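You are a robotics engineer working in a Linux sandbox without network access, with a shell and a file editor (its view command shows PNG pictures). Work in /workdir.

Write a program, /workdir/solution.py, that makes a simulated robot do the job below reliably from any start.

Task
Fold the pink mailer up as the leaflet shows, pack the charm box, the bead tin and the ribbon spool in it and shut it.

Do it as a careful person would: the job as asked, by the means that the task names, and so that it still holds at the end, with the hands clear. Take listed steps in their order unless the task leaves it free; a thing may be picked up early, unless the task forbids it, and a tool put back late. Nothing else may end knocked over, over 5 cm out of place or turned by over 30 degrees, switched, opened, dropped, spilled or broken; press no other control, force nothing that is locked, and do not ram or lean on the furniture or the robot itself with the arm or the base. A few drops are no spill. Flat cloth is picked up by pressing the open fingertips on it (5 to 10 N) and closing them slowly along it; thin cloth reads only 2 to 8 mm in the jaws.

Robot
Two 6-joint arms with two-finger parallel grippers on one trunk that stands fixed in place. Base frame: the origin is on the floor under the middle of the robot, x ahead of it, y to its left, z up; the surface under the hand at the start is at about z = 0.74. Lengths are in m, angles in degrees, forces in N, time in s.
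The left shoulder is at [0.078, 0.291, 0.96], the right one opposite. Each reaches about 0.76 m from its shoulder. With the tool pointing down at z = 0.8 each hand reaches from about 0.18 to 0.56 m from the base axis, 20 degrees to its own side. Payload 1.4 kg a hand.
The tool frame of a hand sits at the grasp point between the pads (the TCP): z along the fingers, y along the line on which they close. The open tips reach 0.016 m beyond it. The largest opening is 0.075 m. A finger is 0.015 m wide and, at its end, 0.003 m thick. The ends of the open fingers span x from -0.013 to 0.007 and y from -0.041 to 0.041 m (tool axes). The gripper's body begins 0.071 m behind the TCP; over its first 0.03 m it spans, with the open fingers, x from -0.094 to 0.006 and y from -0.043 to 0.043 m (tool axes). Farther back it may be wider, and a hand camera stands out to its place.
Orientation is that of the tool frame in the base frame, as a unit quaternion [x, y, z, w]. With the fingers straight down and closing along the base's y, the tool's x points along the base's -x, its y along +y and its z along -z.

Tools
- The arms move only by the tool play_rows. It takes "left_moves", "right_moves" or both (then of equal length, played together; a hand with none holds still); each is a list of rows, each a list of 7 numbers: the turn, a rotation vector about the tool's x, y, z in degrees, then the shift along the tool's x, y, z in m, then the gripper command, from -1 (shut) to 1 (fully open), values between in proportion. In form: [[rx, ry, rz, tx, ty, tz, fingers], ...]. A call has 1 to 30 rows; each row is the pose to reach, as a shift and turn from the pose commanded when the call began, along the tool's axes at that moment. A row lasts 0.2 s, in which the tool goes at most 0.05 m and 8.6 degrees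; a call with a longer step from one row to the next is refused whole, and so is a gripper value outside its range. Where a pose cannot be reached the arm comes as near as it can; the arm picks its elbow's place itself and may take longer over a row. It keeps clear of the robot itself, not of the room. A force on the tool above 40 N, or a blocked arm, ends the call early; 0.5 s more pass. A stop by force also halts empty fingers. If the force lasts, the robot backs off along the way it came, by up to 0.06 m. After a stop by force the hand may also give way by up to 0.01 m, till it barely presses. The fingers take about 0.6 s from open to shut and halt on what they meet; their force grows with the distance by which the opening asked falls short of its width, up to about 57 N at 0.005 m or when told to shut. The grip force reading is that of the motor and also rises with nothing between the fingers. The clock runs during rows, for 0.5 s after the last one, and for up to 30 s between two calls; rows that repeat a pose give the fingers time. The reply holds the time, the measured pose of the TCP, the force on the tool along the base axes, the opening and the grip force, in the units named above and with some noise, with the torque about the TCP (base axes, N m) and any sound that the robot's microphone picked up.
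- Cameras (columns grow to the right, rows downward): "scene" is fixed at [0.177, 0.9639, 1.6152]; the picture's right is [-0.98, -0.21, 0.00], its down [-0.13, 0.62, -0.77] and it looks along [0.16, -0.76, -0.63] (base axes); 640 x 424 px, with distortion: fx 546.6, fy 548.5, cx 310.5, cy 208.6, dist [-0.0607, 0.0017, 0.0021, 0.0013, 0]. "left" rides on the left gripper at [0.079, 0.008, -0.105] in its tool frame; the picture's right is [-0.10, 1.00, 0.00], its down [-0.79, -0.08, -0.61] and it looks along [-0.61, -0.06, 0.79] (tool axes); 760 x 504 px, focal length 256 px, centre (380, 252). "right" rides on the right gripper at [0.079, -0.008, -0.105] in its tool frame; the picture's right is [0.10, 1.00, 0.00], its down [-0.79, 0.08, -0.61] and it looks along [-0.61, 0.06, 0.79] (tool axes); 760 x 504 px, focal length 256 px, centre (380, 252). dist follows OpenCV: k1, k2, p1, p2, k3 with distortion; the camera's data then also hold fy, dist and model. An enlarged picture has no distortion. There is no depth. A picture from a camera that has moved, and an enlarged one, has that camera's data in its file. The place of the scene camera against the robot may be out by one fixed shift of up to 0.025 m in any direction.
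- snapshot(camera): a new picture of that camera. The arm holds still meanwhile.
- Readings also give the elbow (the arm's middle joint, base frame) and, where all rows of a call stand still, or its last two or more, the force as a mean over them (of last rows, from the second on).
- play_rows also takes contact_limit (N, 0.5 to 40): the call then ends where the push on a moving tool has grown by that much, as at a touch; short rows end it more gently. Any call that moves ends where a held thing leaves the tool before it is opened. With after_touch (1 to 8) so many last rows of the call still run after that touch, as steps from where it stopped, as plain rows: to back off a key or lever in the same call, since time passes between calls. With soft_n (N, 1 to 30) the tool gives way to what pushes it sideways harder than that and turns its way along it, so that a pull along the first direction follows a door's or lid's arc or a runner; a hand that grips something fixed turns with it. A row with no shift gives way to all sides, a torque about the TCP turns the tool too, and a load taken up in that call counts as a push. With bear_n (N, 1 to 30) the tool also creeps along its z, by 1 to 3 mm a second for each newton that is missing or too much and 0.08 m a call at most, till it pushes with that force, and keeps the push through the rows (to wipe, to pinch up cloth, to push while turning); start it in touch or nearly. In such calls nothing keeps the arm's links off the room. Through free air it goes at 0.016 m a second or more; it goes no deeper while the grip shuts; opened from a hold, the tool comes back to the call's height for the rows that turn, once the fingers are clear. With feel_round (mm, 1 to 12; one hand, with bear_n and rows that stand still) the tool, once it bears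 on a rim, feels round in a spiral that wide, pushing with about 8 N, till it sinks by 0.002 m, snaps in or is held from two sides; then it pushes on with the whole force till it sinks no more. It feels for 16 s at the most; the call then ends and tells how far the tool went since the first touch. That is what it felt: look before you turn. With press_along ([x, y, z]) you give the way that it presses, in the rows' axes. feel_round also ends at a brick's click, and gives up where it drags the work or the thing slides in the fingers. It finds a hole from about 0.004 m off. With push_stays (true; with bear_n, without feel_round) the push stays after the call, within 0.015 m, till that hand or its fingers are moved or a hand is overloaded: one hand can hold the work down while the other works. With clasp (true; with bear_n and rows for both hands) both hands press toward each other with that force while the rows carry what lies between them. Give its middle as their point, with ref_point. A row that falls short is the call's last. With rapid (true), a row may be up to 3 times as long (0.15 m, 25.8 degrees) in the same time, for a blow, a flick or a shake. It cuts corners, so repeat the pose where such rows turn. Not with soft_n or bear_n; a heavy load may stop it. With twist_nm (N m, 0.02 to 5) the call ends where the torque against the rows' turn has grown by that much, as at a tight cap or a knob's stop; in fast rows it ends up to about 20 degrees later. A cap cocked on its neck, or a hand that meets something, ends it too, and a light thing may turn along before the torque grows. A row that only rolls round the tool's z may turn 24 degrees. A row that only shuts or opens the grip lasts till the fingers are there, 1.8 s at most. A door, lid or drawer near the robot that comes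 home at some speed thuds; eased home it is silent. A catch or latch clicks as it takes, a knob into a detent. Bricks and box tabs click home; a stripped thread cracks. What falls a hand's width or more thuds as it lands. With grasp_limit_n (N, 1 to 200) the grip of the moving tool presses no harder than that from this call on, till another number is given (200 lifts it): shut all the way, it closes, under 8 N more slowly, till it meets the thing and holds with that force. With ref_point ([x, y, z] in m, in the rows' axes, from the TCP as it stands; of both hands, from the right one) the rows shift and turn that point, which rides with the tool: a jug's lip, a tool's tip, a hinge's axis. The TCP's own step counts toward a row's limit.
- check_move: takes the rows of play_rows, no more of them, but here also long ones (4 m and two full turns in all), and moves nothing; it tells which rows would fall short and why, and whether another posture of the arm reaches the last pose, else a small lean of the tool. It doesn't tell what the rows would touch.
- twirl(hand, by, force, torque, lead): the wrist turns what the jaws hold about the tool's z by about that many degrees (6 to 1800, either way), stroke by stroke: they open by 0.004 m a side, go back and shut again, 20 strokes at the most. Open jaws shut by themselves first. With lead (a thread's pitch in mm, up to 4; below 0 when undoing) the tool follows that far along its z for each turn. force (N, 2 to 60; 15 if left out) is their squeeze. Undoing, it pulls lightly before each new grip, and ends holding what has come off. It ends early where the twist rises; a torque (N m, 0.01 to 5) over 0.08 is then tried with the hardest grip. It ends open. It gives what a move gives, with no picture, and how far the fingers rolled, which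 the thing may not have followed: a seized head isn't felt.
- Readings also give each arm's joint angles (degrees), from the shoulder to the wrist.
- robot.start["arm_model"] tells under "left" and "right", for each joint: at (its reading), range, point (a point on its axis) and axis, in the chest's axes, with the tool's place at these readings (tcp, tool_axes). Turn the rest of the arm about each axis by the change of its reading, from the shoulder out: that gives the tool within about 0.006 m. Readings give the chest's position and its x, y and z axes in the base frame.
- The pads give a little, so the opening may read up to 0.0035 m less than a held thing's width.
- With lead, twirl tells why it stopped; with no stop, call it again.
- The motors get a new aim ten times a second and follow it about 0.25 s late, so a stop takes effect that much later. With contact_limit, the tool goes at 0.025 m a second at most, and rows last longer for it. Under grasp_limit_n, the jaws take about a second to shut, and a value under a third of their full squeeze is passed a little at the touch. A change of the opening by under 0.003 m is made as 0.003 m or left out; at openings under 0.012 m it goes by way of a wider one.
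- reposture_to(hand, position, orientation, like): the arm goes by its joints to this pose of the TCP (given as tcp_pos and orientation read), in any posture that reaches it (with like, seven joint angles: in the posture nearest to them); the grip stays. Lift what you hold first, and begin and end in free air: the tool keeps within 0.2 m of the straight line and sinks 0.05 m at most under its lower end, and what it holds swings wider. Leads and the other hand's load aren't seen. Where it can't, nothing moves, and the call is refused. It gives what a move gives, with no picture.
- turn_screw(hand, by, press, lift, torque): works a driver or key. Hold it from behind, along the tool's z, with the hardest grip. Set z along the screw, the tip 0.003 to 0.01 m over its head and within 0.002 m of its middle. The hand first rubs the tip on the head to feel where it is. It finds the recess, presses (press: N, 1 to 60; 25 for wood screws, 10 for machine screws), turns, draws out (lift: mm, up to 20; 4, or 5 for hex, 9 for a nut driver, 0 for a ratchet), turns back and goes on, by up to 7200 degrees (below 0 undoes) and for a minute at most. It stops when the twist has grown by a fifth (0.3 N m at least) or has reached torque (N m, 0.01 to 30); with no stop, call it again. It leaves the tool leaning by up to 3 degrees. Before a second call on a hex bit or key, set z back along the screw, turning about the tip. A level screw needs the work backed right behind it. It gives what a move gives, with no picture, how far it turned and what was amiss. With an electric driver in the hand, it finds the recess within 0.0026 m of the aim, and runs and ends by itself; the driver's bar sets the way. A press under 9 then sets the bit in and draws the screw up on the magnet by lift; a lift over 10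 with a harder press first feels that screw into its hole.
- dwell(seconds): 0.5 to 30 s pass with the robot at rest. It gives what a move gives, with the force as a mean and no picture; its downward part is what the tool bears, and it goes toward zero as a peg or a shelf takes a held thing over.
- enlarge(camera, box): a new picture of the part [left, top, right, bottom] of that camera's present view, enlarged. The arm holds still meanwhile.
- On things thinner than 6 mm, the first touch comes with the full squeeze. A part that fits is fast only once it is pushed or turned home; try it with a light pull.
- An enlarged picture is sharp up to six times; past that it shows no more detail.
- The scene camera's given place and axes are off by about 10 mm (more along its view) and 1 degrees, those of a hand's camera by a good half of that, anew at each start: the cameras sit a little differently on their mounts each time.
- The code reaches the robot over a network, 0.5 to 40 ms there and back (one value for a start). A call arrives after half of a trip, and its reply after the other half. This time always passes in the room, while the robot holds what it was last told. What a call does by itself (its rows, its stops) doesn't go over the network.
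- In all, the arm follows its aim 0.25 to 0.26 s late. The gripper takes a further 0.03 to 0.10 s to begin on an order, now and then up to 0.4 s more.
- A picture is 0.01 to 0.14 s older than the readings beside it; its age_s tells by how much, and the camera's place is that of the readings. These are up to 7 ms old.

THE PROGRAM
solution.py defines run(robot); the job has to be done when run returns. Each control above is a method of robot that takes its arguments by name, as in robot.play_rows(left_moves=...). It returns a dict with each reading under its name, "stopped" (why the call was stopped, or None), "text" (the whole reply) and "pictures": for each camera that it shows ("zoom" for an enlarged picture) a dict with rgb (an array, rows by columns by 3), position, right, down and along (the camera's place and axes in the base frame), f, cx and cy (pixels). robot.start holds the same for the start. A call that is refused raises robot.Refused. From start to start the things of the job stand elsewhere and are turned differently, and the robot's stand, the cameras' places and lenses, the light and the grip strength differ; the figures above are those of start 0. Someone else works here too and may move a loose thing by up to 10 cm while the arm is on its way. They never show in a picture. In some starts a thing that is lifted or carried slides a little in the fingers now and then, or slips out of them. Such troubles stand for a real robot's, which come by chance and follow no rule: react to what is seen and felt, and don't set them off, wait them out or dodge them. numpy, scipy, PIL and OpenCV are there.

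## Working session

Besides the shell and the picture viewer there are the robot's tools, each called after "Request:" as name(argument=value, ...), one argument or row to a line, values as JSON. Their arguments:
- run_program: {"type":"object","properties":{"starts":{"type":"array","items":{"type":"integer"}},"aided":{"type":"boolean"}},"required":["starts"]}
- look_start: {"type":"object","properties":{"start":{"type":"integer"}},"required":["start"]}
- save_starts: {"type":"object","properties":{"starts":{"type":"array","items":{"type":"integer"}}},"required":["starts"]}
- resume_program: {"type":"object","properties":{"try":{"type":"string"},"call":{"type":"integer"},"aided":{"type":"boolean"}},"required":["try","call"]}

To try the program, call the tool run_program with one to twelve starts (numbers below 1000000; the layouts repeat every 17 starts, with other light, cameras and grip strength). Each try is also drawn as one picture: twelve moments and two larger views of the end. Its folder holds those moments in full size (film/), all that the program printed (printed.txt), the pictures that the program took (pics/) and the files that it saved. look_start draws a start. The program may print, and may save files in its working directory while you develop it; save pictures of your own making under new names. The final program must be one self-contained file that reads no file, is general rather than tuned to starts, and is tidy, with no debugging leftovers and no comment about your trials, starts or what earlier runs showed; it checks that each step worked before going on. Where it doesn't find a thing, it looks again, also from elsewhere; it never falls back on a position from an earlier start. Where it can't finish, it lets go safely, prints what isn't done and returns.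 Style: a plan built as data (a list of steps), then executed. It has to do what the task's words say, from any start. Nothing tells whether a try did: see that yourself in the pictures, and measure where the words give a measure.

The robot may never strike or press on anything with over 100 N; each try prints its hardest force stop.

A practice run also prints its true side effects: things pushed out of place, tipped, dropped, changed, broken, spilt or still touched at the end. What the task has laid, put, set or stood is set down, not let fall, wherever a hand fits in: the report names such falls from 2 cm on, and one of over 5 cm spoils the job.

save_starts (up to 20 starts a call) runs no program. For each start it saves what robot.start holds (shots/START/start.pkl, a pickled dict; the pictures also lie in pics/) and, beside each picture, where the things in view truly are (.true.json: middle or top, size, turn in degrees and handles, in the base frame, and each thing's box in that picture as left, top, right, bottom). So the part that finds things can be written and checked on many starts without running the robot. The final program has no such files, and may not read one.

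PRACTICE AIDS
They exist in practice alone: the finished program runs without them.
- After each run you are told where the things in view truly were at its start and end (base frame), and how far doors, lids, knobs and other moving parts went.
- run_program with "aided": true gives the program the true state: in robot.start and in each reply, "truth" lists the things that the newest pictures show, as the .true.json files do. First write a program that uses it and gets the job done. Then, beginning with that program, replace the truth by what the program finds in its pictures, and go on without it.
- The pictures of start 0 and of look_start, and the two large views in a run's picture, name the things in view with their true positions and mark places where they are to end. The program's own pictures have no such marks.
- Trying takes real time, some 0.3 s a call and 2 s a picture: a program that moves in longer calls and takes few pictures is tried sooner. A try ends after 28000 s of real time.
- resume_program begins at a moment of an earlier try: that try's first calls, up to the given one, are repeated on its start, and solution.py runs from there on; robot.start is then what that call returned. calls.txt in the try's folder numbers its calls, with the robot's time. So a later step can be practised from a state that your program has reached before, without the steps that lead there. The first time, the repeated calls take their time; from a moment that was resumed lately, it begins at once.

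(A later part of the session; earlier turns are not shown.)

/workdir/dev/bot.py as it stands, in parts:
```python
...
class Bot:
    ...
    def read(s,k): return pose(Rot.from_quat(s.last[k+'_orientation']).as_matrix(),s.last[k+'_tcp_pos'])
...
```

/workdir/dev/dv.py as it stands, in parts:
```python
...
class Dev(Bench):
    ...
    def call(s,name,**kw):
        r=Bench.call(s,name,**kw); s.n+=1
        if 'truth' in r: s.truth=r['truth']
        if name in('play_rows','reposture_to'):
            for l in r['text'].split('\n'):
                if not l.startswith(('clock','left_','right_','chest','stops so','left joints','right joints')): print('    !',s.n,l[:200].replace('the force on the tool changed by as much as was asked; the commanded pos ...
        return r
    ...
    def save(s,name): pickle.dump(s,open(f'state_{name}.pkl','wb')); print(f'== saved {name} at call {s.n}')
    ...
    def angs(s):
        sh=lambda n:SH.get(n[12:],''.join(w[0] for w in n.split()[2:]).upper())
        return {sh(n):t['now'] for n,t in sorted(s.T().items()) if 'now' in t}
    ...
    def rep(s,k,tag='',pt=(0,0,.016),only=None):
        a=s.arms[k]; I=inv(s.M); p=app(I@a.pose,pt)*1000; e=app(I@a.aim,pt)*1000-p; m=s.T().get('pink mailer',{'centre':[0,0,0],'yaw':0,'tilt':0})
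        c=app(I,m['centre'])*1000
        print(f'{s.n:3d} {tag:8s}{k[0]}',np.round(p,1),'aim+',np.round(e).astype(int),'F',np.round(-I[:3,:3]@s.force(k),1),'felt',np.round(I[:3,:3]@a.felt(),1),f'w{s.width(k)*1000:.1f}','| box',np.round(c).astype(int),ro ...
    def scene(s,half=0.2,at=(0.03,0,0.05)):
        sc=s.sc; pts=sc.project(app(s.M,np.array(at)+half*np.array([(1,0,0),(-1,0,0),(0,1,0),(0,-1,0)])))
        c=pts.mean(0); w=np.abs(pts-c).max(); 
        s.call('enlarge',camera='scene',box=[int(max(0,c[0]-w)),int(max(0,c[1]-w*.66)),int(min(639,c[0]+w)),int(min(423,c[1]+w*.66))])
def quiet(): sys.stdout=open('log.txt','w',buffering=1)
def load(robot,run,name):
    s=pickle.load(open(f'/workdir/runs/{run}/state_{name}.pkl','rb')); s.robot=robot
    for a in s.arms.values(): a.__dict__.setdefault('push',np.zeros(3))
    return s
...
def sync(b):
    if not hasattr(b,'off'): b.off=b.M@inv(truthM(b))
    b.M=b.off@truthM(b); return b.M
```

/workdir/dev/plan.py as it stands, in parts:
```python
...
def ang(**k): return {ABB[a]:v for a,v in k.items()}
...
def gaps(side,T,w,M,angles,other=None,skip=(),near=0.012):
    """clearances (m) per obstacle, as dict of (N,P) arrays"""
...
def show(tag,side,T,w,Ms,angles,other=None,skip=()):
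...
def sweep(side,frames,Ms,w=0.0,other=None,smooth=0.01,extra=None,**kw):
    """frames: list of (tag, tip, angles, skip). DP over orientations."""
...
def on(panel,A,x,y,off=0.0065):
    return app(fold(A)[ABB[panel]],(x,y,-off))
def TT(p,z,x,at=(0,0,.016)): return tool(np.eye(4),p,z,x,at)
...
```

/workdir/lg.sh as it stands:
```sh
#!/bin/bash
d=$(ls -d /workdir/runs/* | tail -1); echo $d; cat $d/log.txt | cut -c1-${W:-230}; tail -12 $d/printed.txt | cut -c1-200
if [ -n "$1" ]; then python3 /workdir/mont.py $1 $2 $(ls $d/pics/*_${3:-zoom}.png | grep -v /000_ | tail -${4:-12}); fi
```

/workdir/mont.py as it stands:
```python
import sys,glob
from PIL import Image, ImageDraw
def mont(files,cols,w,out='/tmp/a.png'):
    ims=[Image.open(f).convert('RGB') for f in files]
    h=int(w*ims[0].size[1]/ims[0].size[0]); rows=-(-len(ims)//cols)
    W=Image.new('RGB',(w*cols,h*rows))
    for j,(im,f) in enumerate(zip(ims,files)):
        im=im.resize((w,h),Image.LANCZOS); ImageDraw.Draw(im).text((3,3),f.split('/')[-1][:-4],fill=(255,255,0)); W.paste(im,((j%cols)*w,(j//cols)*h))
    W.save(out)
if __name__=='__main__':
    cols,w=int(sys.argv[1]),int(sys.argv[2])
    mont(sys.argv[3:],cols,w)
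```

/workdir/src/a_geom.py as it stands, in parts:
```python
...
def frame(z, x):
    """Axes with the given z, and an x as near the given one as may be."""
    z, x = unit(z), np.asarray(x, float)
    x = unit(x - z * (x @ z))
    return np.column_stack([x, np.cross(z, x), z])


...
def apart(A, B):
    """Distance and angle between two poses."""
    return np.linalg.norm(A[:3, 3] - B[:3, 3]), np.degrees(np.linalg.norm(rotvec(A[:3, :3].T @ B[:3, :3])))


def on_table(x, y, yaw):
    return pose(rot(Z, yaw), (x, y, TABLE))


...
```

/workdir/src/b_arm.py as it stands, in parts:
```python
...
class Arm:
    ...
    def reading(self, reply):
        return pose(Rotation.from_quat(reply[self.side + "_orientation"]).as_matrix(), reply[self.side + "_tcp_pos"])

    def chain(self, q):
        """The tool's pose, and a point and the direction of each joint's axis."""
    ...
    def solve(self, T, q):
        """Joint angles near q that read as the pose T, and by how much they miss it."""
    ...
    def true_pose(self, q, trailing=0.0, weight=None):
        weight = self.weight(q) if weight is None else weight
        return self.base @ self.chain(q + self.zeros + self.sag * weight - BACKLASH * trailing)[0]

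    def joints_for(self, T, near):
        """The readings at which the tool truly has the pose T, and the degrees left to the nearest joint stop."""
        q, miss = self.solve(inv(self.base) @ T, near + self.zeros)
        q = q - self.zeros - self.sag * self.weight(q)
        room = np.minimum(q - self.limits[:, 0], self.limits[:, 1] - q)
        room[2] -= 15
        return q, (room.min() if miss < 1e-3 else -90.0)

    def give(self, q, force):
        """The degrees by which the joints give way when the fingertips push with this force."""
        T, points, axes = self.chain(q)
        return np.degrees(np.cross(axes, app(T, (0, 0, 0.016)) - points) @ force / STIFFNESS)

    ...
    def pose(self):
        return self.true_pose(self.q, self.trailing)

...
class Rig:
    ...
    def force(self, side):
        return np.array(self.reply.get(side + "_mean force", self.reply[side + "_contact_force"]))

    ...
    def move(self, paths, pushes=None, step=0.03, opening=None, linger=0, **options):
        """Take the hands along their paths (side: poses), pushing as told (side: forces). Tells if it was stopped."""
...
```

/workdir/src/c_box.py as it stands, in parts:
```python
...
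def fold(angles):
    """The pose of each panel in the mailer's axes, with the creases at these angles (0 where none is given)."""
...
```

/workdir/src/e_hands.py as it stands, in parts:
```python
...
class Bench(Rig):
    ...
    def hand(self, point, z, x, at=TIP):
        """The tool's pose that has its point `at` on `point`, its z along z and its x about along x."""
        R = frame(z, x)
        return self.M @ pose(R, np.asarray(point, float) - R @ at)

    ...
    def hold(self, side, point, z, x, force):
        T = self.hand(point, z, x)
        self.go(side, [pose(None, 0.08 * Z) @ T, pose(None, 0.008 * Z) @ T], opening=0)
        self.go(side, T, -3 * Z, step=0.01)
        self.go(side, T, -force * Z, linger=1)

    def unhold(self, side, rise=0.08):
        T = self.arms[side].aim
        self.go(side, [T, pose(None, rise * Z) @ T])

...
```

```bash
cd /workdir; cat > solution.py <<'E'
import sys; sys.path.insert(0,'/workdir/dev')
import dv
from dv import *
def run(robot):
    quiet(); b=load(robot,'024_start3','held'); b.call('dwell',seconds=0.5); M=sync(b); dv.MOST_GIVE=(.2,30)
    b.unhold('left',0.03)
    def test(side,p,z,x,f,mode):
        T=b.hand(p,z,x); a=b.arms[side]; f=np.array(f,float)
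        b.go(side,[pose(None,.03*Z)@T,T],[0*Z,-2*Z],linger=1)
        ks=np.arange(.3,1.01,.07)
        for k in ks:
            g=a.give(a.wanted,b.vec(k*f)); off=apart(a.chain(a.wanted)[0],a.chain(a.wanted+g)[0])
            if mode=='still': st=b.go(side,T,b.vec(k*f),linger=5)
            else: st=b.go(side,[T]*6,[b.vec((k+.0117*(i-5))*f) for i in range(6)])
            if st: break
            real=apart(a.command,a.reading(b.reply)); je=a.solve(a.command,a.q)[0]-a.q; F=b.force(side)
        print(side,mode,f,'stopped' if st else 'ok',round(k,2),np.round(off,3),g.round(1),'last ok',np.round(real,3),je.round(1),F)
        b.go(side,[T,pose(None,.03*Z)@T])
    test('left',(.01,.02,.003),(.33,-.22,-.91),(.5,.87,0),(0,0,-20),'still')
    test('left',(.01,.02,.003),(.33,-.22,-.91),(.5,.87,0),(0,0,-20),'ramp')
    test('left',(-.03,.07,.003),(.2,-.2,-.96),(0,1,0),(12,-4,-32),'ramp')
    test('left',(-.03,.07,.003),(.2,-.2,-.96),(0,1,0),(-8,3,-22),'ramp')
    b.go('left',PARKED['left'])
    test('right',(.02,.02,.003),(-.33,.15,-.93),(-.69,-.72,0),(0,0,-36),'ramp')
    test('right',(.02,.02,.003),(-.33,.15,-.93),(-.69,-.72,0),(8,0,-28),'ramp')
E
sed -i 's/^    test(.right.,(.02,.02,.003),(-.33,.15,-.93),(-.69,-.72,0),(0,0,-36)/    b.go("right",b.hand((.02,.02,.12),(-.33,.15,-.93),(-.69,-.72,0)),opening=0)\n&/' solution.py
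```

```text
(no output)
```

Request:
resume_program(
  try="024_start3",
  call=133,
  aided=true,
)

```text
start 3: the program ran to its end; ended at 268 s after 151 calls; force stops 0; side effects: none; picture: runs/034_start3/film.png
truly, at the start (base frame, m): pink mailer middle [0.344, -0.135, 0.741], turned -83.0 degrees; charm box middle [0.335, 0.172, 0.752], turned -99.0 degrees; pink mailer inside top [0.348, -0.134, 0.743], turned -83.0 degrees; bead tin middle [0.422, 0.152, 0.752], turned -113.0 degrees; ribbon spool middle [0.51, 0.132, 0.752], turned -88.0 degrees; pink mailer front wall middle [0.255, -0.146, 0.741], turned to 0.0 degrees (shut 90.0, open 0.0); order tray middle [0.422, 0.152, 0.744], turned -103.0 degrees; pink mailer left outer wall middle [0.329, -0.01, 0.741], turned to -0.0 degrees (shut 90.0, open 0.0); pink mailer left front ear middle [0.242, -0.03, 0.741], turned to -0.0 degrees (shut 90.0, open 0.0); pink mailer back wall middle [0.434, -0.123, 0.741], turned to -0.0 degrees (shut 90.0, open 0.0); pink mailer left inner wall middle [0.321, 0.058, 0.741], turned to 0.0 degrees (shut 90.0, open 0.0); pink mailer right outer wall middle [0.36, -0.259, 0.741], turned to -0.0 degrees (shut 90.0, open 0.0); pink mailer right front ear middle [0.27, -0.261, 0.741], turned to -0.0 degrees (shut 90.0, open 0.0); pink mailer left wall top middle [0.325, 0.024, 0.741], turned to 0.0 degrees (shut 90.0, open 0.0); pink mailer left back ear middle [0.419, -0.008, 0.741], turned to 0.0 degrees (shut 90.0, open 0.0); pink mailer right back ear middle [0.447, -0.239, 0.741], turned to 0.0 degrees (shut 90.0, open 0.0)
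truly, at the end (base frame, m): pink mailer middle [0.385, -0.193, 0.742], turned -114.0 degrees; charm box middle [0.335, 0.172, 0.752], turned -99.0 degrees; pink mailer inside top [0.389, -0.195, 0.743], turned -114.0 degrees; bead tin middle [0.422, 0.152, 0.752], turned -113.0 degrees; ribbon spool middle [0.51, 0.132, 0.752], turned -88.0 degrees; pink mailer back wall middle [0.468, -0.23, 0.742], turned to -0.0 degrees (shut 90.0, open 0.0); pink mailer front wall middle [0.303, -0.156, 0.742], turned to 0.0 degrees (shut 90.0, open 0.0); pink mailer left outer wall middle [0.437, -0.079, 0.742], turned to 0.0 degrees (shut 90.0, open 0.0); pink mailer left back ear middle [0.514, -0.124, 0.742], turned to 0.0 degrees (shut 90.0, open 0.0); pink mailer right outer wall middle [0.334, -0.307, 0.742], turned to 0.0 degrees (shut 90.0, open 0.0); pink mailer left wall top middle [0.451, -0.047, 0.742], turned to -0.0 degrees (shut 90.0, open 0.0); pink mailer left front ear middle [0.352, -0.05, 0.742], turned to 0.0 degrees (shut 90.0, open 0.0); pink mailer right back ear middle [0.419, -0.336, 0.742], turned to 0.0 degrees (shut 90.0, open 0.0); pink mailer lid middle [0.549, -0.267, 0.742], turned to -0.0 degrees (shut 90.0, open 0.0); pink mailer right front ear middle [0.256, -0.262, 0.742], turned to 0.0 degrees (shut 90.0, open 0.0); pink mailer right wall top middle [0.319, -0.339, 0.742], turned to -0.1 degrees (shut 90.0, open 0.0)
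truly, parts that move: pink mailer front wall turns from 90 (shut) to 0 (open) degrees: 0 at the start, 0 to 0 on the way, 0 at the end; pink mailer left outer wall turns from 90 (shut) to 0 (open) degrees: -0 at the start, -0 to -0 on the way, 0 at the end; pink mailer left front ear turns from 90 (shut) to 0 (open) degrees: -0 at the start, -0 to -0 on the way, 0 at the end; pink mailer back wall turns from 90 (shut) to 0 (open) degrees: -0 at the start, -0 to -0 on the way, -0 at the end; pink mailer left inner wall turns from 90 (shut) to 0 (open) degrees: 0 at the start, 0 to 0.1 on the way, 0.1 at the end; pink mailer right outer wall turns from 90 (shut) to 0 (open) degrees: -0 at the start, -0 to -0 on the way, 0 at the end; pink mailer right front ear turns from 90 (shut) to 0 (open) degrees: -0 at the start, -0 to -0 on the way, 0 at the end; pink mailer left wall top turns from 90 (shut) to 0 (open) degrees: 0 at the start, 0 to 0 on the way, -0 at the end
```

```bash
cd /workdir; ./lg.sh
```

```text
/workdir/runs/034_start3
    ! 158 stopped in row 6 (left hand): the arm was blocked (hand on something outside); the commanded pose is now the measured one
left still [  0.   0. -20.] stopped 0.93 [ 0.148 23.871] [ 0.   7.5  4.5 11.4 -3.9  2. ] last ok [ 0.134 20.861] [-0.4  7.8  3.4  9.2 -3.4  1.6] [-1.6   0.71 19.37]
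    ! 182 stopped in row 6 (left hand): the arm was blocked (hand on something outside); the commanded pose is now the measured one
left ramp [  0.   0. -20.] stopped 0.93 [ 0.148 23.871] [ 0.   7.5  4.5 11.4 -3.9  2. ] last ok [ 0.13  19.453] [-0.4  7.8  3.7  7.6 -2.9  1.5] [-0.8  1.1 22.2]
    ! 208 stopped in row 6 (left hand): the arm was blocked (hand on something outside); the commanded pose is now the measured one
left ramp [ 12.  -4. -32.] stopped 1.0 [0.097 5.535] [-0.8  9.7  3.4 -7.5 -1.2 -1.2] last ok [0.087 3.274] [-0.8  9.2  2.9 -8.7 -0.5 -1. ] [-7.5  5.5 32.9]
    ! 226 stopped in row 6 (left hand): the arm was blocked (hand on something outside); the commanded pose is now the measured one
left ramp [ -8.   3. -22.] stopped 0.72 [ 0.138 25.941] [ 0.3  6.6  4.8 14.  -2.6  2.3] last ok [ 0.12  21.499] [-0.1  6.1  4.8 10.2 -1.9  1.8] [ 0.6 -0.9 19.7]
right ramp [  0.   0. -36.] ok 1.0 [ 0.097 12.993] [  0.    8.8   3.3 -17.7  10.9  -3.3] last ok [ 0.09  12.307] [  0.6   8.3   3.4 -17.6   9.6  -3.1] [ 0.6 -0.1 37.1]
right ramp [  8.   0. -28.] ok 1.0 [ 0.105 21.135] [ -1.5   5.9   0.9 -22.6  12.8  -3.9] last ok [ 0.097 19.431] [ -0.5   6.1   1.4 -22.1  11.5  -3.5] [-5.5  1.4 31.9]
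```

```bash
cd /workdir; cat > /tmp/p1.py <<'E'
import sys; sys.path.insert(0,'/workdir/dev')
from plan import *
Ms=[on_table(.375,-.19,-25),on_table(.38,-.24,-25)]
zl=(.72,-.25,-.64); 
for v in (.045,):
  for a,p in ((0,(-.105,v,.006)),(45,on('FW',ang(FW=45),.045,-v)),(90,on('FW',ang(FW=90),.045,-v)),(175,on('FW',ang(FW=175),.042,-v))):
    show(f'a{a}','left',TT(p,zl,Y),0,Ms,ang(FW=a),skip=('front wall',)); print(np.round(p,3))
L=TT(np.array(p)+(.01,0,0),zl,Y)
for p in ((.025,-.03,.003),(.025,-.05,.003),(.03,-.01,.003)):
    sweep('right',[(str(p[:2]),np.array(p),[ang(FW=120,BW=14),ang(FW=150,BW=14)],('floor','table'))],Ms,other=('left',L,.0),extra=lambda t,G:(1+G[:,2,2])*100)
E
python3 /tmp/p1.py
```

```text
a0       z[ 0.72 -0.25 -0.64] x[ 0.19  0.97 -0.17] room [49 53] q [ 49 112 -27  22  58] plate:-23@181 table:13@22
[-0.105  0.045  0.006]
a45      z[ 0.72 -0.25 -0.64] x[ 0.19  0.97 -0.17] room [51 54] q [ 46 110 -23  21  58] plate:-3@157
[-0.095  0.045  0.029]
a90      z[ 0.72 -0.25 -0.64] x[ 0.19  0.97 -0.17] room [56 56] q [ 46 104 -17  19  61] 
[-0.066  0.045  0.046]
a175     z[ 0.72 -0.25 -0.64] x[ 0.19  0.97 -0.17] room [53 55] q [ 57  93 -17  16  63] floor:16@22
[-0.018  0.045  0.012]
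(0.025, -0.03)z[ 0.  0. -1.] x[-0.87 -0.5   0.  ] room [53 53] q [ 39 106  35   0  -1] 
(0.025, -0.05)z[ 0.  0. -1.] x[-0.87 -0.5   0.  ] room [54 54] q [ 37 109  34   0  -4] 
(0.03, -0.01)z[ 0.  0. -1.] x[-0.5  -0.87  0.  ] room [51 52] q [ 40 103  36   0 -25] 
```

```bash
cd /workdir; cat > /tmp/p1.py <<'E'
import sys; sys.path.insert(0,'/workdir/dev')
from plan import *
Ms=[on_table(.375,-.19,-25),on_table(.36,-.24,-25)]
v=.045
for zl,xl in (((.6,-.4,-.69),(.55,.83,0)),((.55,-.3,-.78),(.4,.9,0))):
  for a,p in ((20,(-.105,v,.014)),(45,on('FW',ang(FW=45),.045,-v)),(90,on('FW',ang(FW=90),.045,-v)),(130,on('FW',ang(FW=130),.045,-v)),(175,on('FW',ang(FW=175),.042,-v))):
    show(f'a{a}','left',TT(p,zl,xl),0,Ms,ang(FW=a),skip=('front wall',),other=('right',TT((.025,-.03,.003),(.1,.1,-1),(-.7,-.7,0)),0))
E
python3 /tmp/p1.py
cat > solution.py <<'E'
import sys; sys.path.insert(0,'/workdir/dev')
from dv import *
def run(robot):
    quiet(); b=load(robot,'024_start3','held'); b.call('dwell',seconds=0.5); M=sync(b)
    b.unhold('left',0.1); b.go('left',b.hand((-.13,.1,.12),(.1,-.26,-.96),Y))
    b.hold('right',(.097,.035,.003),(.1,.08,-.98),(-.79,-.61,0),22); sync(b); b.rep('right','held'); b.save('rheld')
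    n=-X; w=.05; E=np.array([-.1208,.05,0]); HL=b.arms['right'].aim
    t,l,N=6,15,6
    z=(-Z*cos(t)-n*sin(t))*cos(l)-Y*sin(l); sg=np.sign(frame(z,Y)[:,1]@n); at=(.0,sg*w/2,.016)
    H=lambda p:b.hand(p,z,Y,at)
    both=lambda T,f,F=22,**k:b.move({'left':T,'right':HL},{'left':b.vec(f),'right':b.vec(-F*Z-0.5*np.array(f)*(1,1,0))},**k)
    b.go('left',[H(E+.01*n+.08*Z),H(E+.007*n+.006*Z)],linger=1,opening=w)
    b.go('left',[H(E+.006*n)]*2,[0*Z,-2*Z],step=.01)
    b.go('left',H(E),b.vec(-3*n-2*Z),step=.01)
    both(H(E),-N*n-4*Z,linger=1); b.rep('left','edge',at)
    arc=lambda a,r,v:np.array([.059-r*cos(a),v,r*sin(a)])
    for a in (4,10,20,30,40):
        both(H(arc(a,.179,E[1])),rot(Y,a)@(-N*n+1.4*min(a/16,1)*Z),step=.01); b.rep('left',f'{a}',at)
        if a>15 and b.angs()['BW']<3: return
    both(H(arc(20,.179,E[1])),rot(Y,20)@(-N*n*.5),step=.015); b.rep('left','down',at)
    both(H(arc(20,.2,E[1])),0*Z,step=.015); b.rep('left','free',at); b.save('pried')
    zl,xl=(.58,-.33,-.74),(.5,.87,0); S=lambda p:b.hand(p,zl,xl); v=.045
    b.go('left',[S((-.15,v,.05)),S((-.135,v,.016))],opening=0,linger=1); b.go('left',S((-.10,v,.014)),step=.015); b.rep('left','under')
    b.unhold('right',.03); b.rep('left','rest')
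    b.hold('right',(.025,-.03,.003),(.1,.1,-1),(-.7,-.7,0),24); b.rep('right','floor'); b.rep('left','floor'); HL=b.arms['right'].aim; b.scene()
    for a in (45,60,90,120,150,170,178):
        P=fold({'front wall':a})['front wall']
        both(S(app(P,(.043,-v,-.0055))),4.5*P[:3,2],24,step=.012); b.rep('left',f'fw{a}')
    both(S(app(P,(.043,-v,-.0055))),9*P[:3,2],24,linger=2); b.rep('left',f'press'); b.scene(); b.save('fwflat')
    for a in (150,120,90,70):
        P=fold({'front wall':a})['front wall']
        both(S(app(P,(.043,-v,-.0065))),0*Z,24); b.rep('left',f'fw{a}')
    b.save('fwdone')
E
```

```text
a20      z[ 0.6  -0.4  -0.69] x[ 0.55  0.83 -0.  ] room [34 37] q [ 44 119 -29  10  81] plate:-16@143
a45      z[ 0.6  -0.4  -0.69] x[ 0.55  0.83 -0.  ] room [33 37] q [ 42 118 -25   9  81] plate:-14@143
a90      z[ 0.6  -0.4  -0.69] x[ 0.55  0.83 -0.  ] room [31 35] q [ 42 112 -19   7  83] plate:13@132
a130     z[ 0.6  -0.4  -0.69] x[ 0.55  0.83 -0.  ] room [29 33] q [ 46 105 -17   5  85] 
a175     z[ 0.6  -0.4  -0.69] x[ 0.55  0.83 -0.  ] room [28 32] q [ 53 100 -19   4  86] floor:14@24
a20      z[ 0.55 -0.3  -0.78] x[ 0.43  0.9  -0.04] room [43 47] q [ 44 110 -11  12  71] plate:-15@143
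a45      z[ 0.55 -0.3  -0.78] x[ 0.43  0.9  -0.04] room [42 46] q [ 42 108  -8  11  72] plate:-11@132
a90      z[ 0.55 -0.3  -0.78] x[ 0.43  0.9  -0.04] room [40 44] q [ 43 101  -2   9  74] plate:15@132
a130     z[ 0.55 -0.3  -0.78] x[ 0.43  0.9  -0.04] room [38 42] q [48 94  0  8 76] 
a175     z[ 0.55 -0.3  -0.78] x[ 0.43  0.9  -0.04] room [37 40] q [54 90 -2  7 78] 
```

Request:
resume_program(
  try="024_start3",
  call=133,
  aided=true,
)

```text
start 3: the program crashed; ended at 151 s after 24 calls; force stops 0; side effects: order box front is still touched; order box back is still touched; picture: runs/035_start3/film.png
truly, at the start (base frame, m): pink mailer middle [0.344, -0.135, 0.741], turned -83.0 degrees; charm box middle [0.335, 0.172, 0.752], turned -99.0 degrees; pink mailer inside top [0.348, -0.134, 0.743], turned -83.0 degrees; bead tin middle [0.422, 0.152, 0.752], turned -113.0 degrees; ribbon spool middle [0.51, 0.132, 0.752], turned -88.0 degrees; pink mailer front wall middle [0.255, -0.146, 0.741], turned to 0.0 degrees (shut 90.0, open 0.0); order tray middle [0.422, 0.152, 0.744], turned -103.0 degrees; pink mailer left outer wall middle [0.329, -0.01, 0.741], turned to -0.0 degrees (shut 90.0, open 0.0); pink mailer left front ear middle [0.242, -0.03, 0.741], turned to -0.0 degrees (shut 90.0, open 0.0); pink mailer back wall middle [0.434, -0.123, 0.741], turned to -0.0 degrees (shut 90.0, open 0.0); pink mailer left inner wall middle [0.321, 0.058, 0.741], turned to 0.0 degrees (shut 90.0, open 0.0); pink mailer right outer wall middle [0.36, -0.259, 0.741], turned to -0.0 degrees (shut 90.0, open 0.0); pink mailer right front ear middle [0.27, -0.261, 0.741], turned to -0.0 degrees (shut 90.0, open 0.0); pink mailer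 left wall top middle [0.325, 0.024, 0.741], turned to 0.0 degrees (shut 90.0, open 0.0); pink mailer left back ear middle [0.419, -0.008, 0.741], turned to 0.0 degrees (shut 90.0, open 0.0); pink mailer right back ear middle [0.447, -0.239, 0.741], turned to 0.0 degrees (shut 90.0, open 0.0)
truly, at the end (base frame, m): pink mailer middle [0.381, -0.189, 0.749], turned -114.0 degrees; pink mailer inside top [0.385, -0.19, 0.75], turned -114.0 degrees; ribbon spool middle [0.51, 0.132, 0.752], turned -88.0 degrees; pink mailer back wall middle [0.464, -0.226, 0.741], turned to 7.4 degrees (shut 90.0, open 0.0); pink mailer front wall middle [0.3, -0.152, 0.762], turned to 2.7 degrees (shut 90.0, open 0.0); pink mailer left front ear middle [0.348, -0.047, 0.762], turned to 0.0 degrees (shut 90.0, open 0.0); pink mailer left back ear middle [0.51, -0.119, 0.742], turned to 0.0 degrees (shut 90.0, open 0.0); pink mailer lid middle [0.545, -0.262, 0.741], turned to 0.0 degrees (shut 90.0, open 0.0); pink mailer left lid wing middle [0.588, -0.166, 0.742], turned to 0.0 degrees (shut 90.0, open 0.0); pink mailer left outer wall middle [0.433, -0.075, 0.75], turned to 1.3 degrees (shut 90.0, open 0.0); pink mailer left wall top middle [0.447, -0.043, 0.751], turned to -0.0 degrees (shut 90.0, open 0.0); pink mailer right back ear middle [0.415, -0.331, 0.742], turned to 0.0 degrees (shut 90.0, open 0.0); pink mailer right lid wing middle [0.502, -0.358, 0.742], turned to 0.0 degrees (shut 90.0, open 0.0); pink mailer left inner wall middle [0.461, -0.012, 0.752], turned to 0.1 degrees (shut 90.0, open 0.0); pink mailer right front ear middle [0.253, -0.259, 0.762], turned to 0.0 degrees (shut 90.0, open 0.0); pink mailer tuck flap middle [0.622, -0.297, 0.742], turned to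 0.0 degrees (shut 90.0, open 0.0)
truly, parts that move: pink mailer front wall turns from 90 (shut) to 0 (open) degrees: 0 at the start, 0 to 2.7 on the way, 2.7 at the end; pink mailer left outer wall turns from 90 (shut) to 0 (open) degrees: -0 at the start, -0 to 1.3 on the way, 1.3 at the end; pink mailer left front ear turns from 90 (shut) to 0 (open) degrees: -0 at the start, -0 to -0 on the way, 0 at the end; pink mailer back wall turns from 90 (shut) to 0 (open) degrees: -0 at the start, -0 to 7.4 on the way, 7.4 at the end; pink mailer left inner wall turns from 90 (shut) to 0 (open) degrees: 0 at the start, 0 to 0.1 on the way, 0.1 at the end; pink mailer right outer wall turns from 90 (shut) to 0 (open) degrees: -0 at the start, -0 to -0 on the way, 0 at the end; pink mailer right front ear turns from 90 (shut) to 0 (open) degrees: -0 at the start, -0 to -0 on the way, 0 at the end; pink mailer left wall top turns from 90 (shut) to 0 (open) degrees: 0 at the start, 0 to 0 on the way, -0 at the end
Traceback (most recent call last):
  File "solution.py", line 18, in run
    both(H(arc(a,.179,E[1])),rot(Y,a)@(-N*n+1.4*min(a/16,1)*Z),step=.01); b.rep('left',f'{a}',at)
    ~~~~^^^^^^^^^^^^^^^^^^^^^^^^^^^^^^^^^^^^^^^^^^^^^^^^^^^^^^^^^^^^^^^^
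  File "solution.py", line 11, in <lambda>
    both=lambda T,f,F=22,**k:b.move({'left':T,'right':HL},{'left':b.vec(f),'right':b.vec(-F*Z-0.5*np.array(f)*(1,1,0))},**k)
                             ~~~~~~^^^^^^^^^^^^^^^^^^^^^^^^^^^^^^^^^^^^^^^^^^^^^^^^^^^^^^^^^^^^^^^^^^^^^^^^^^^^^^^^^^^^^^^^^
  File "/workdir/src/b_arm.py", line 167, in move
    raise Trouble(check)
dv.Trouble: left hand would fall short: row 2, 3, 4 (row 2: the arm would meet the other arm; short by 0.006 m and 0.0 degrees; no clear posture reaches the last pose from here; it does with the tool turned by [-7.0, -12.0, 5.0] degrees about the base axes)
```

```bash
cd /workdir; ./lg.sh
```

```text
/workdir/runs/035_start3
144 held    r [92.8 31.2 -1.2] aim+ [3 4 4] F [ -0.9  -0.5 -23.7] felt [  0.2   0.2 -20.7] w0.0 | box [3 7 2] 1 0 
== saved rheld at call 144
152 edge    l [-119.7   52.4    0.3] aim+ [-1 -2  0] F [ 6.9 -1.8 -5. ] felt [ 5.5 -0.4 -3.7] w50.4 | box [3 7 2] 1 0 
154 4       l [-118.6   52.4    8.2] aim+ [-1 -2  4] F [ 6.4 -0.2  0.6] felt [ 5.3 -0.3  1.2] w50.4 | box [3 7 4] 1 2 BW=2
156 10      l [-117.    52.3   28. ] aim+ [ 0 -2  3] F [ 6.  -0.8  1.3] felt [ 5.7 -0.4  0.4] w50.4 | box [3 6 9] 1 7 BW=7 FW=3
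  File "<frozen runpy>", line 88, in _run_code
  File "solution.py", line 18, in run
    both(H(arc(a,.179,E[1])),rot(Y,a)@(-N*n+1.4*min(a/16,1)*Z),step=.01); b.rep('left',f'{a}',at)
    ~~~~^^^^^^^^^^^^^^^^^^^^^^^^^^^^^^^^^^^^^^^^^^^^^^^^^^^^^^^^^^^^^^^^
  File "solution.py", line 11, in <lambda>
    both=lambda T,f,F=22,**k:b.move({'left':T,'right':HL},{'left':b.vec(f),'right':b.vec(-F*Z-0.5*np.array(f)*(1,1,0))},**k)
                             ~~~~~~^^^^^^^^^^^^^^^^^^^^^^^^^^^^^^^^^^^^^^^^^^^^^^^^^^^^^^^^^^^^^^^^^^^^^^^^^^^^^^^^^^^^^^^^^
  File "/workdir/src/b_arm.py", line 167, in move
    raise Trouble(check)
dv.Trouble: left hand would fall short: row 2, 3, 4 (row 2: the arm would meet the other arm; short by 0.006 m and 0.0 degrees; no clear posture reaches the last pose from here; it does with the tool 
```

```bash
cd /workdir; cat dev/layouts.py; python3 dev/layouts.py | tail -3; ls /tmp/*.png
```

```text
import sys,json; sys.path.insert(0,'/workdir/dev')
from dv import *
LAY=[]
for i in range(17):
    d={}
    for f in glob.glob(f'/workdir/shots/{i}/pics/*.true.json'):
        for t in json.load(open(f))['things']: d[t['name']]=t
    m=d['pink mailer']; M=on_table(*m['centre'][:2],m['yaw']+90); LAY.append((M,d))
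if __name__=='__main__':
    ims=[]
    for i,(M,d) in enumerate(LAY):
        t=d.get('order tray'); 
        print(i,np.round(M[:2,3],3),round(heading(M)),'tray',t and (t['centre'][:2],t['yaw']+90),'in M',t and np.round(app(inv(M),t['centre'])[:2],3),[ (n,x['centre'][:2]) for n,x in d.items() if 'mailer' not in n and n not in('order tray','charm box','bead tin','ribbon spool')][:2])
        st=pickle.load(open(f'/workdir/shots/{i}/start.pkl','rb')); p=Picture(st['pictures']['scene'])
        xs=np.arange(0.95,0.0,-0.003); ys=np.arange(0.45,-0.7,-0.003)
        im=p.from_above(p.rgb,on_table(0,0,0),xs,ys).transpose(1,0,2).astype(np.uint8).copy()
        px=lambda P:np.c_[(0.45-P[:,1])/0.003,(0.95-P[:,0])/0.003].astype(np.int32)
        cv2.polylines(im,[px(app(M,np.c_[OUTLINE,0*OUTLINE[:,0]]))],True,(255,255,0))
        cv2.polylines(im,[px(np.array([(0.16,.45),(0.16,-.45)]))],False,(255,0,0))
        for y in(.3,-.3): cv2.circle(im,tuple(px(np.array([(0.06,y)]))[0].tolist()),int(.53/.003),(0,255,0))
        cv2.putText(im,str(i),(3,20),0,.7,(255,255,255),2); ims.append(im)
    ims+=[ims[0]*0]*3
    cv2.imwrite('/tmp/a.png',np.vstack([np.hstack(ims[k:k+5]) for k in range(0,20,5)])[...,::-1])
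14 [ 0.275 -0.115] -37 tray None in M None []
15 [ 0.35  -0.231] 5 tray None in M None []
16 [ 0.284 -0.196] -17 tray ([0.355, 0.154], 3.0) in M [-0.034  0.355] []
/tmp/a.png
/tmp/b.png
/tmp/o00.png
/tmp/o01.png
/tmp/o02.png
/tmp/o03.png
/tmp/o04.png
/tmp/o05.png
/tmp/o06.png
/tmp/o07.png
/tmp/o08.png
/tmp/o09.png
/tmp/o10.png
/tmp/o11.png
/tmp/sc0.png
/tmp/sc1.png
```

View /tmp/a.png

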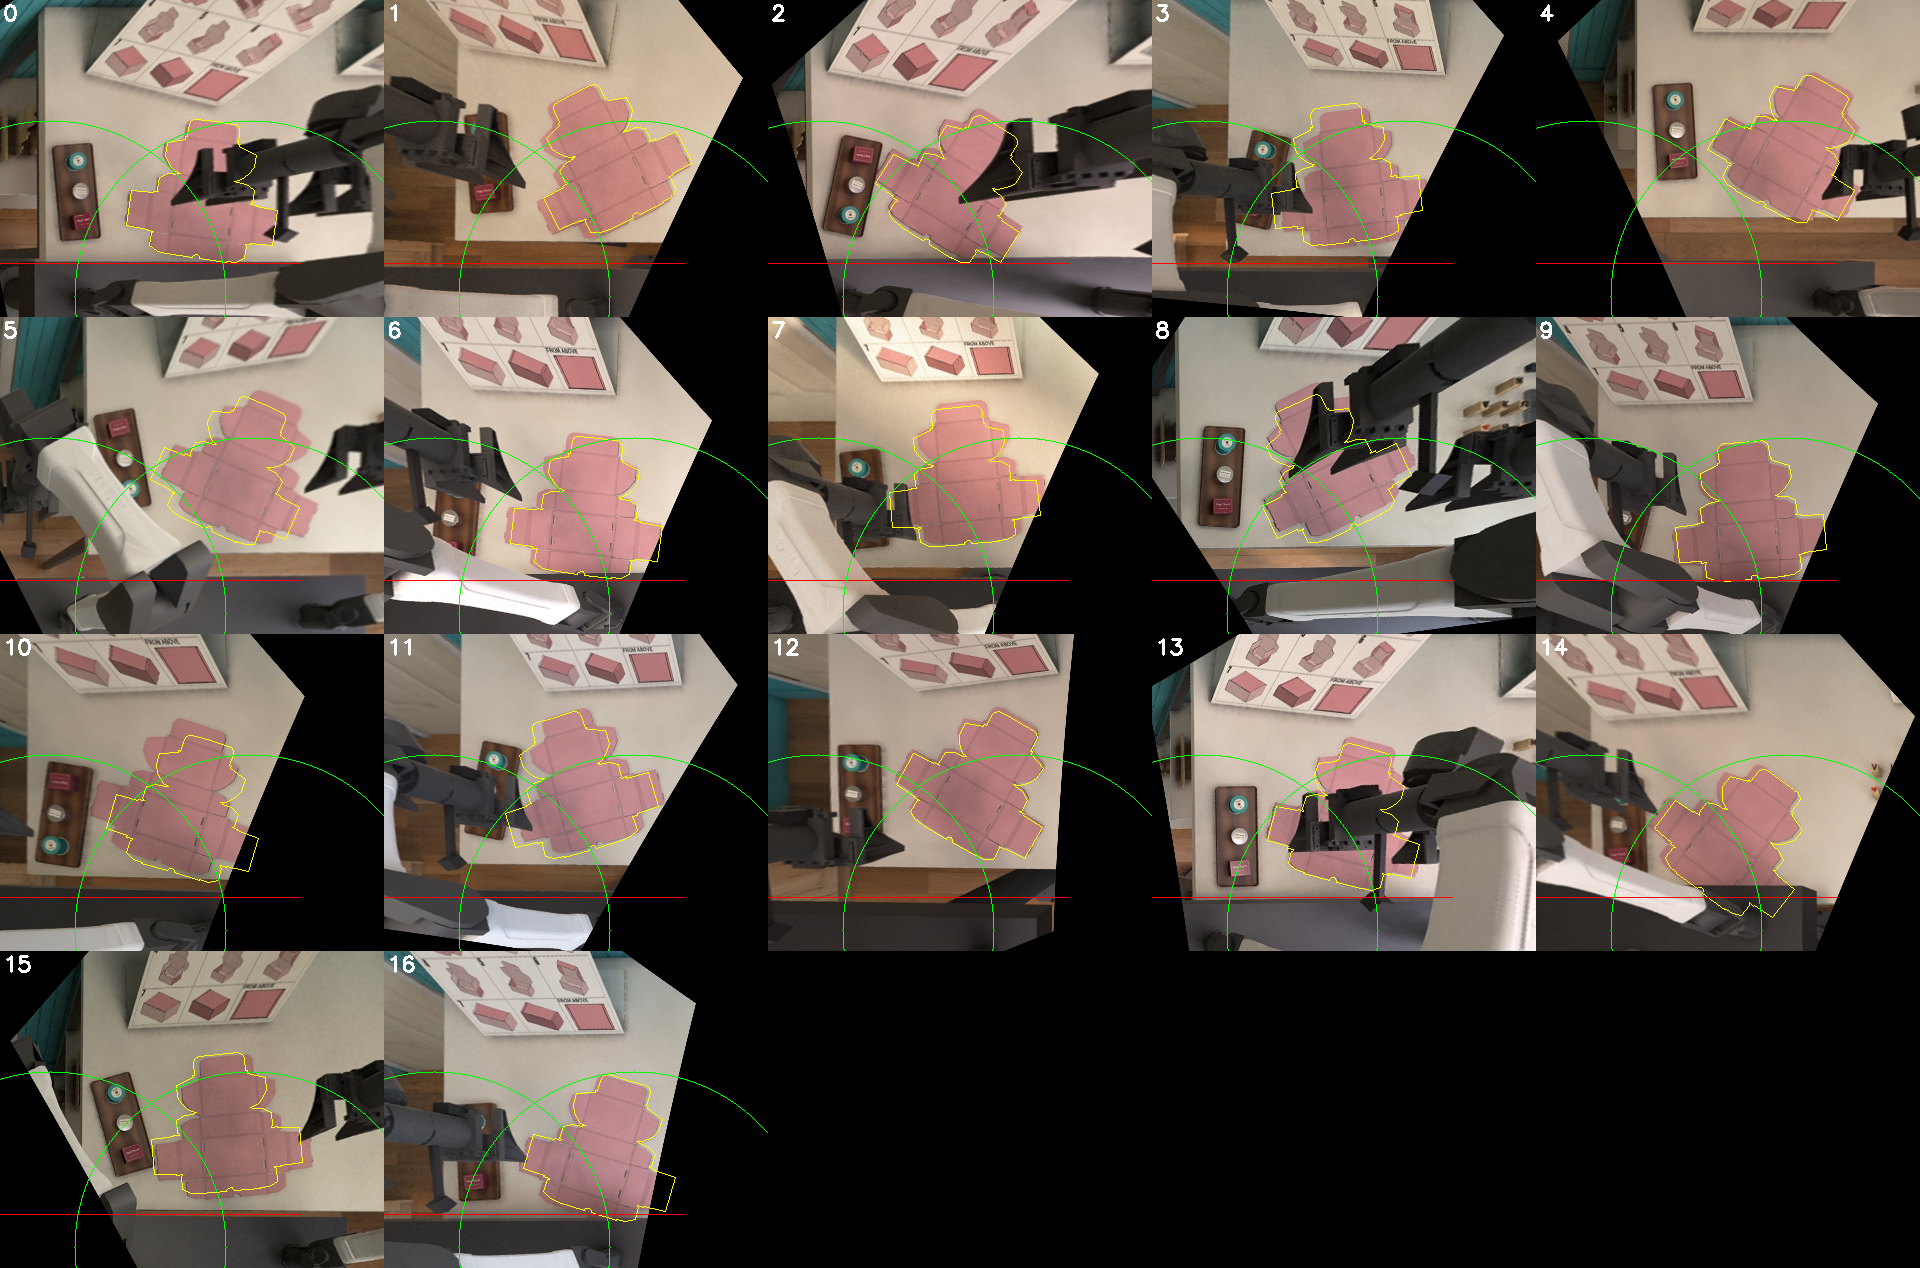

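```bash
cd /workdir; cat >> dev/plan.py <<'E'
def cmd(side,T,f,M):
    """box-frame commanded pose for a box-frame pose and push"""
    global _B
    if '_B' not in globals(): _B=load(None,'035_start3','rheld')
    a=_B.arms[side]; W=M@T; br=np.degrees(np.arctan2(*(W[:2,3]-a.points[0,:2])[::-1]))
    q,_=a.joints_for(W,np.array([br*a.axes[0,2],30,100,50,90,0])); g=a.give(q,M[:3,:3]@np.array(f,float))
    return inv(M)@a.true_pose(q+g)
def pair(tag,L,fl,wl,R,fr,wr,Ms):
    out=[]
    for M in Ms:
        g,far,_,_=gaps('left',cmd('left',L,fl,M)[None],wl,M,{},('right',cmd('right',R,fr,M),wr)); d=g['other'][0]; out.append(f'{d.min()*1000:.0f}@{far[d.argmin()]*1000:.0f}')
    print(tag,'hand-hand',out)
E
cat > /tmp/p1.py <<'E'
import sys; sys.path.insert(0,'/workdir/dev')
from plan import *
Ms=[on_table(.375,-.19,-25),on_table(.40,-.24,-25)]
n=-X; w=.05; t,l,N=6,15,6
z=(-Z*cos(t)-n*sin(t))*cos(l)-Y*sin(l); sg=np.sign(frame(z,Y)[:,1]@n); at=(.0,sg*w/2,.016)
arc=lambda a,r,v:np.array([.059-r*cos(a),v,r*sin(a)])
for p,zr,xr in (((.097,.035,.003),(.1,.08,-.98),(-.79,-.61,0)),((.105,.035,.003),(0,.1,-.98),(0,-1,0)),((.105,.035,.003),(-.1,.1,-.98),(0.2,-1,0))):
  R=TT(p,zr,xr); show('R','right',R,0,Ms,{})
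  for a in (10,15,40):
    f=rot(Y,a)@(-N*n+1.4*Z); L=TT(arc(a,.179,.05),z,Y,at)
    pair(a,L,f,w,R,-22*Z-.5*f*(1,1,0),0,Ms)
show('L','left',L,w,Ms,{})
R=TT((.025,-.03,.003),(.05,.1,-1),(-.4,-.9,0)); v=.06
for zl,xl in (((.6,-.3,-.74),(.3,.95,0)),((.66,-.3,-.69),(.3,.95,0))):
  for a,p in ((20,(-.1,v,.02)),(45,on('FW',ang(FW=45),.045,-v)),(90,on('FW',ang(FW=90),.045,-v)),(175,on('FW',ang(FW=175),.042,-v))):
    L=TT(p,zl,xl); show(f'a{a}','left',L,0,Ms,ang(FW=a),skip=('front wall',)); f=5*fold(ang(FW=a))['front wall'][:3,2]
    pair(a,L,f,0,R,-24*Z-.5*f*(1,1,0),0,Ms)
E
python3 /tmp/p1.py
```

```text
R        z[ 0.1   0.08 -0.99] x[-0.79 -0.61 -0.13] room [49 43] q [53 78 42  1 -6] 
10 hand-hand ['5@200', '-12@200']
15 hand-hand ['-1@200', '-17@200']
40 hand-hand ['-15@200', '-15@200']
R        z[ 0.    0.1  -0.99] x[ 0.   -0.99 -0.1 ] room [44 40] q [ 54  75  47   5 -56] BW:16@24
10 hand-hand ['-6@200', '-22@200']
15 hand-hand ['-12@200', '-28@200']
40 hand-hand ['-24@200', '-24@200']
R        z[-0.1   0.1  -0.99] x[ 0.19 -0.98 -0.12] room [37 33] q [ 58  68  55   8 -68] BW:16@24
10 hand-hand ['-2@200', '-18@200']
15 hand-hand ['-7@200', '-22@200']
40 hand-hand ['-18@200', '-16@200']
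L        z[ 0.1  -0.26 -0.96] x[ 0.03  0.97 -0.26] room [ 21 -30] q [ 73  14  80 -10  58] 
a20      z[ 0.6  -0.3  -0.74] x[ 0.37  0.93 -0.08] room [46 46] q [ 44 110 -16  10  72] plate:4@132 LFE:15@28
20 hand-hand ['39@3', '33@3']
a45      z[ 0.6  -0.3  -0.74] x[ 0.37  0.93 -0.08] room [46 45] q [ 43 109 -14   9  73] plate:8@132 LFE:13@35
45 hand-hand ['30@8', '25@8']
a90      z[ 0.6  -0.3  -0.74] x[ 0.37  0.93 -0.08] room [43 43] q [ 44 102  -8   8  75] 
90 hand-hand ['12@8', '8@8']
a175     z[ 0.6  -0.3  -0.74] x[ 0.37  0.93 -0.08] room [40 41] q [55 89 -6  5 77] 
175 hand-hand ['42@121', '37@121']
a20      z[ 0.66 -0.3  -0.69] x[ 0.36  0.93 -0.06] room [46 45] q [ 45 113 -23  13  73] plate:1@132 LFE:14@28
20 hand-hand ['41@8', '35@3']
a45      z[ 0.66 -0.3  -0.69] x[ 0.36  0.93 -0.06] room [45 45] q [ 44 112 -21  12  73] plate:5@132 LFE:14@35
45 hand-hand ['32@8', '28@8']
a90      z[ 0.66 -0.3  -0.69] x[ 0.36  0.93 -0.06] room [43 43] q [ 44 106 -15  11  75] 
90 hand-hand ['14@8', '10@8']
a175     z[ 0.66 -0.3  -0.69] x[ 0.36  0.93 -0.06] room [40 40] q [ 55  93 -14   8  78] floor:15@24
175 hand-hand ['47@121', '43@121']
```

```bash
cd /workdir; cat > /tmp/p1.py <<'E'
import sys; sys.path.insert(0,'/workdir/dev')
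from plan import *
Ms=[on_table(.375,-.19,-25),on_table(.40,-.24,-25)]
n=-X; w=.05; l,N=18,6
zt=lambda t:(-Z*cos(t)-n*sin(t))*cos(l)-Y*sin(l); at=(.0,np.sign(frame(zt(6),Y)[:,1]@n)*w/2,.016)
arc=lambda a,r,v:np.array([.059-r*cos(a),v,r*sin(a)])
for p,zr,xr in (((.105,-.01,.003),(0,.2,-.98),(0,-1,0)),((.105,-.01,.003),(0.1,.2,-.98),(-.5,-.87,0)),((.105,-.03,.003),(0.05,.2,-.98),(-.5,-.87,0))):
  R=TT(p,zr,xr); show('R','right',R,0,Ms,{})
  for a,t in ((0,6),(10,8),(40,25)):
    f=rot(Y,a)@(-N*n+1.4*Z); L=TT(arc(a,.179,.055),zt(t),Y,at)
    pair(a,L,f,w,R,-22*Z-.5*f*(1,1,0),0,Ms)
for a,t in ((0,6),(10,8),(40,25)): show('L','left',TT(arc(a,.179,.055),zt(t),Y,at),w,Ms,{})
E
python3 /tmp/p1.py
python3 - <<'E'
s=open('/workdir/solution.py').read()
s=s.replace("b.hold('right',(.097,.035,.003),(.1,.08,-.98),(-.79,-.61,0),22)","b.hold('right',(.105,-.015,.003),(.08,.2,-.98),(-.5,-.87,0),22)")
s=s.replace("E=np.array([-.1208,.05,0])","E=np.array([-.1208,.055,0])").replace("t,l,N=6,15,6","t,l,N=6,18,6")
s=s.replace("H=lambda p:b.hand(p,z,Y,at)","H=lambda p,t=6:b.hand(p,(-Z*cos(t)-n*sin(t))*cos(l)-Y*sin(l),Y,at)")
s=s.replace("both(H(arc(a,.179,E[1])),","both(H(arc(a,.179,E[1]),max(6,a*.6)),").replace("H(arc(20,.179,E[1]))","H(arc(20,.179,E[1]),24)").replace("H(arc(20,.2,E[1]))","H(arc(20,.2,E[1]),24)")
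s=s.replace("zl,xl=(.58,-.33,-.74),(.5,.87,0); S=lambda p:b.hand(p,zl,xl); v=.045","zl,xl=(.6,-.3,-.74),(.3,.95,0); S=lambda p:b.hand(p,zl,xl); v=.055").replace("S((-.135,v,.016))","S((-.135,v,.028))").replace("S((-.10,v,.014))","S((-.10,v,.016))").replace("(.1,.1,-1),(-.7,-.7,0),24","(.05,.15,-1),(-.4,-.9,0),24")
open('/workdir/solution.py','w').write(s)
E
```

```text
R        z[ 0.    0.2  -0.98] x[ 0.   -0.98 -0.2 ] room [54 49] q [ 47  89  39  10 -63] 
0 hand-hand ['18@16', '14@16']
10 hand-hand ['18@8', '16@8']
40 hand-hand ['32@121', '20@121']
R        z[ 0.1   0.2  -0.97] x[-0.49 -0.84 -0.22] room [60 55] q [ 46  91  33   8 -34] 
0 hand-hand ['40@16', '36@12']
10 hand-hand ['45@8', '37@200']
40 hand-hand ['35@121', '23@121']
R        z[ 0.05  0.2  -0.98] x[-0.5  -0.84 -0.2 ] room [57 52] q [ 47  89  36   9 -36] 
0 hand-hand ['56@24', '53@16']
10 hand-hand ['60@8', '55@200']
40 hand-hand ['51@121', '38@121']
L        z[ 0.1  -0.31 -0.95] x[ 0.03  0.95 -0.31] room [53 29] q [ 60  64  40 -12  56] FW:14@21
L        z[ 0.13 -0.31 -0.94] x[ 0.04  0.95 -0.31] room [53 30] q [ 56  65  42 -11  56] 
L        z[ 0.4  -0.31 -0.86] x[ 0.13  0.95 -0.28] room [57 36] q [44 71 34 -2 59] 
```

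Request:
resume_program(
  try="024_start3",
  call=133,
  aided=true,
)

```text
start 3: the program ran to its end; ended at 154 s after 27 calls; force stops 0; side effects: order box back is still touched; picture: runs/036_start3/film.png
truly, at the start (base frame, m): pink mailer middle [0.344, -0.135, 0.741], turned -83.0 degrees; charm box middle [0.335, 0.172, 0.752], turned -99.0 degrees; pink mailer inside top [0.348, -0.134, 0.743], turned -83.0 degrees; bead tin middle [0.422, 0.152, 0.752], turned -113.0 degrees; ribbon spool middle [0.51, 0.132, 0.752], turned -88.0 degrees; pink mailer front wall middle [0.255, -0.146, 0.741], turned to 0.0 degrees (shut 90.0, open 0.0); order tray middle [0.422, 0.152, 0.744], turned -103.0 degrees; pink mailer left outer wall middle [0.329, -0.01, 0.741], turned to -0.0 degrees (shut 90.0, open 0.0); pink mailer left front ear middle [0.242, -0.03, 0.741], turned to -0.0 degrees (shut 90.0, open 0.0); pink mailer back wall middle [0.434, -0.123, 0.741], turned to -0.0 degrees (shut 90.0, open 0.0); pink mailer left inner wall middle [0.321, 0.058, 0.741], turned to 0.0 degrees (shut 90.0, open 0.0); pink mailer right outer wall middle [0.36, -0.259, 0.741], turned to -0.0 degrees (shut 90.0, open 0.0); pink mailer right front ear middle [0.27, -0.261, 0.741], turned to -0.0 degrees (shut 90.0, open 0.0); pink mailer left wall top middle [0.325, 0.024, 0.741], turned to 0.0 degrees (shut 90.0, open 0.0); pink mailer left back ear middle [0.419, -0.008, 0.741], turned to 0.0 degrees (shut 90.0, open 0.0); pink mailer right back ear middle [0.447, -0.239, 0.741], turned to 0.0 degrees (shut 90.0, open 0.0)
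truly, at the end (base frame, m): pink mailer middle [0.381, -0.188, 0.742], turned -114.0 degrees; charm box middle [0.335, 0.172, 0.752], turned -99.0 degrees; pink mailer inside top [0.385, -0.19, 0.743], turned -114.0 degrees; bead tin middle [0.422, 0.152, 0.752], turned -113.0 degrees; ribbon spool middle [0.51, 0.132, 0.752], turned -88.0 degrees; pink mailer back wall middle [0.464, -0.225, 0.741], turned to 0.4 degrees (shut 90.0, open 0.0); pink mailer lid middle [0.544, -0.262, 0.742], turned to 0.2 degrees (shut 90.0, open 0.0); pink mailer right back ear middle [0.414, -0.331, 0.742], turned to 0.0 degrees (shut 90.0, open 0.0); pink mailer right lid wing middle [0.502, -0.358, 0.742], turned to 0.1 degrees (shut 90.0, open 0.0); pink mailer left back ear middle [0.51, -0.119, 0.742], turned to 0.0 degrees (shut 90.0, open 0.0); pink mailer front wall middle [0.299, -0.151, 0.742], turned to -0.2 degrees (shut 90.0, open 0.0); pink mailer left front ear middle [0.347, -0.046, 0.742], turned to -0.1 degrees (shut 90.0, open 0.0); pink mailer right outer wall middle [0.33, -0.302, 0.742], turned to 0.1 degrees (shut 90.0, open 0.0); pink mailer left outer wall middle [0.432, -0.074, 0.742], turned to 0.1 degrees (shut 90.0, open 0.0); pink mailer left lid wing middle [0.588, -0.166, 0.742], turned to 0.0 degrees (shut 90.0, open 0.0); pink mailer tuck flap middle [0.622, -0.297, 0.742], turned to 0.0 degrees (shut 90.0, open 0.0)
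truly, parts that move: pink mailer front wall turns from 90 (shut) to 0 (open) degrees: 0 at the start, -0.2 to 6.2 on the way, -0.2 at the end; pink mailer left outer wall turns from 90 (shut) to 0 (open) degrees: -0 at the start, -0 to 1 on the way, 0.1 at the end; pink mailer left front ear turns from 90 (shut) to 0 (open) degrees: -0 at the start, -0.1 to -0 on the way, -0.1 at the end; pink mailer back wall turns from 90 (shut) to 0 (open) degrees: -0 at the start, -0 to 15.1 on the way, 0.4 at the end; pink mailer left inner wall turns from 90 (shut) to 0 (open) degrees: 0 at the start, 0 to 0.1 on the way, 0.1 at the end; pink mailer right outer wall turns from 90 (shut) to 0 (open) degrees: -0 at the start, -0 to 1.1 on the way, 0.1 at the end; pink mailer right front ear turns from 90 (shut) to 0 (open) degrees: -0 at the start, -0 to -0 on the way, 0 at the end; pink mailer left wall top turns from 90 (shut) to 0 (open) degrees: 0 at the start, 0 to 0 on the way, -0 at the end
```

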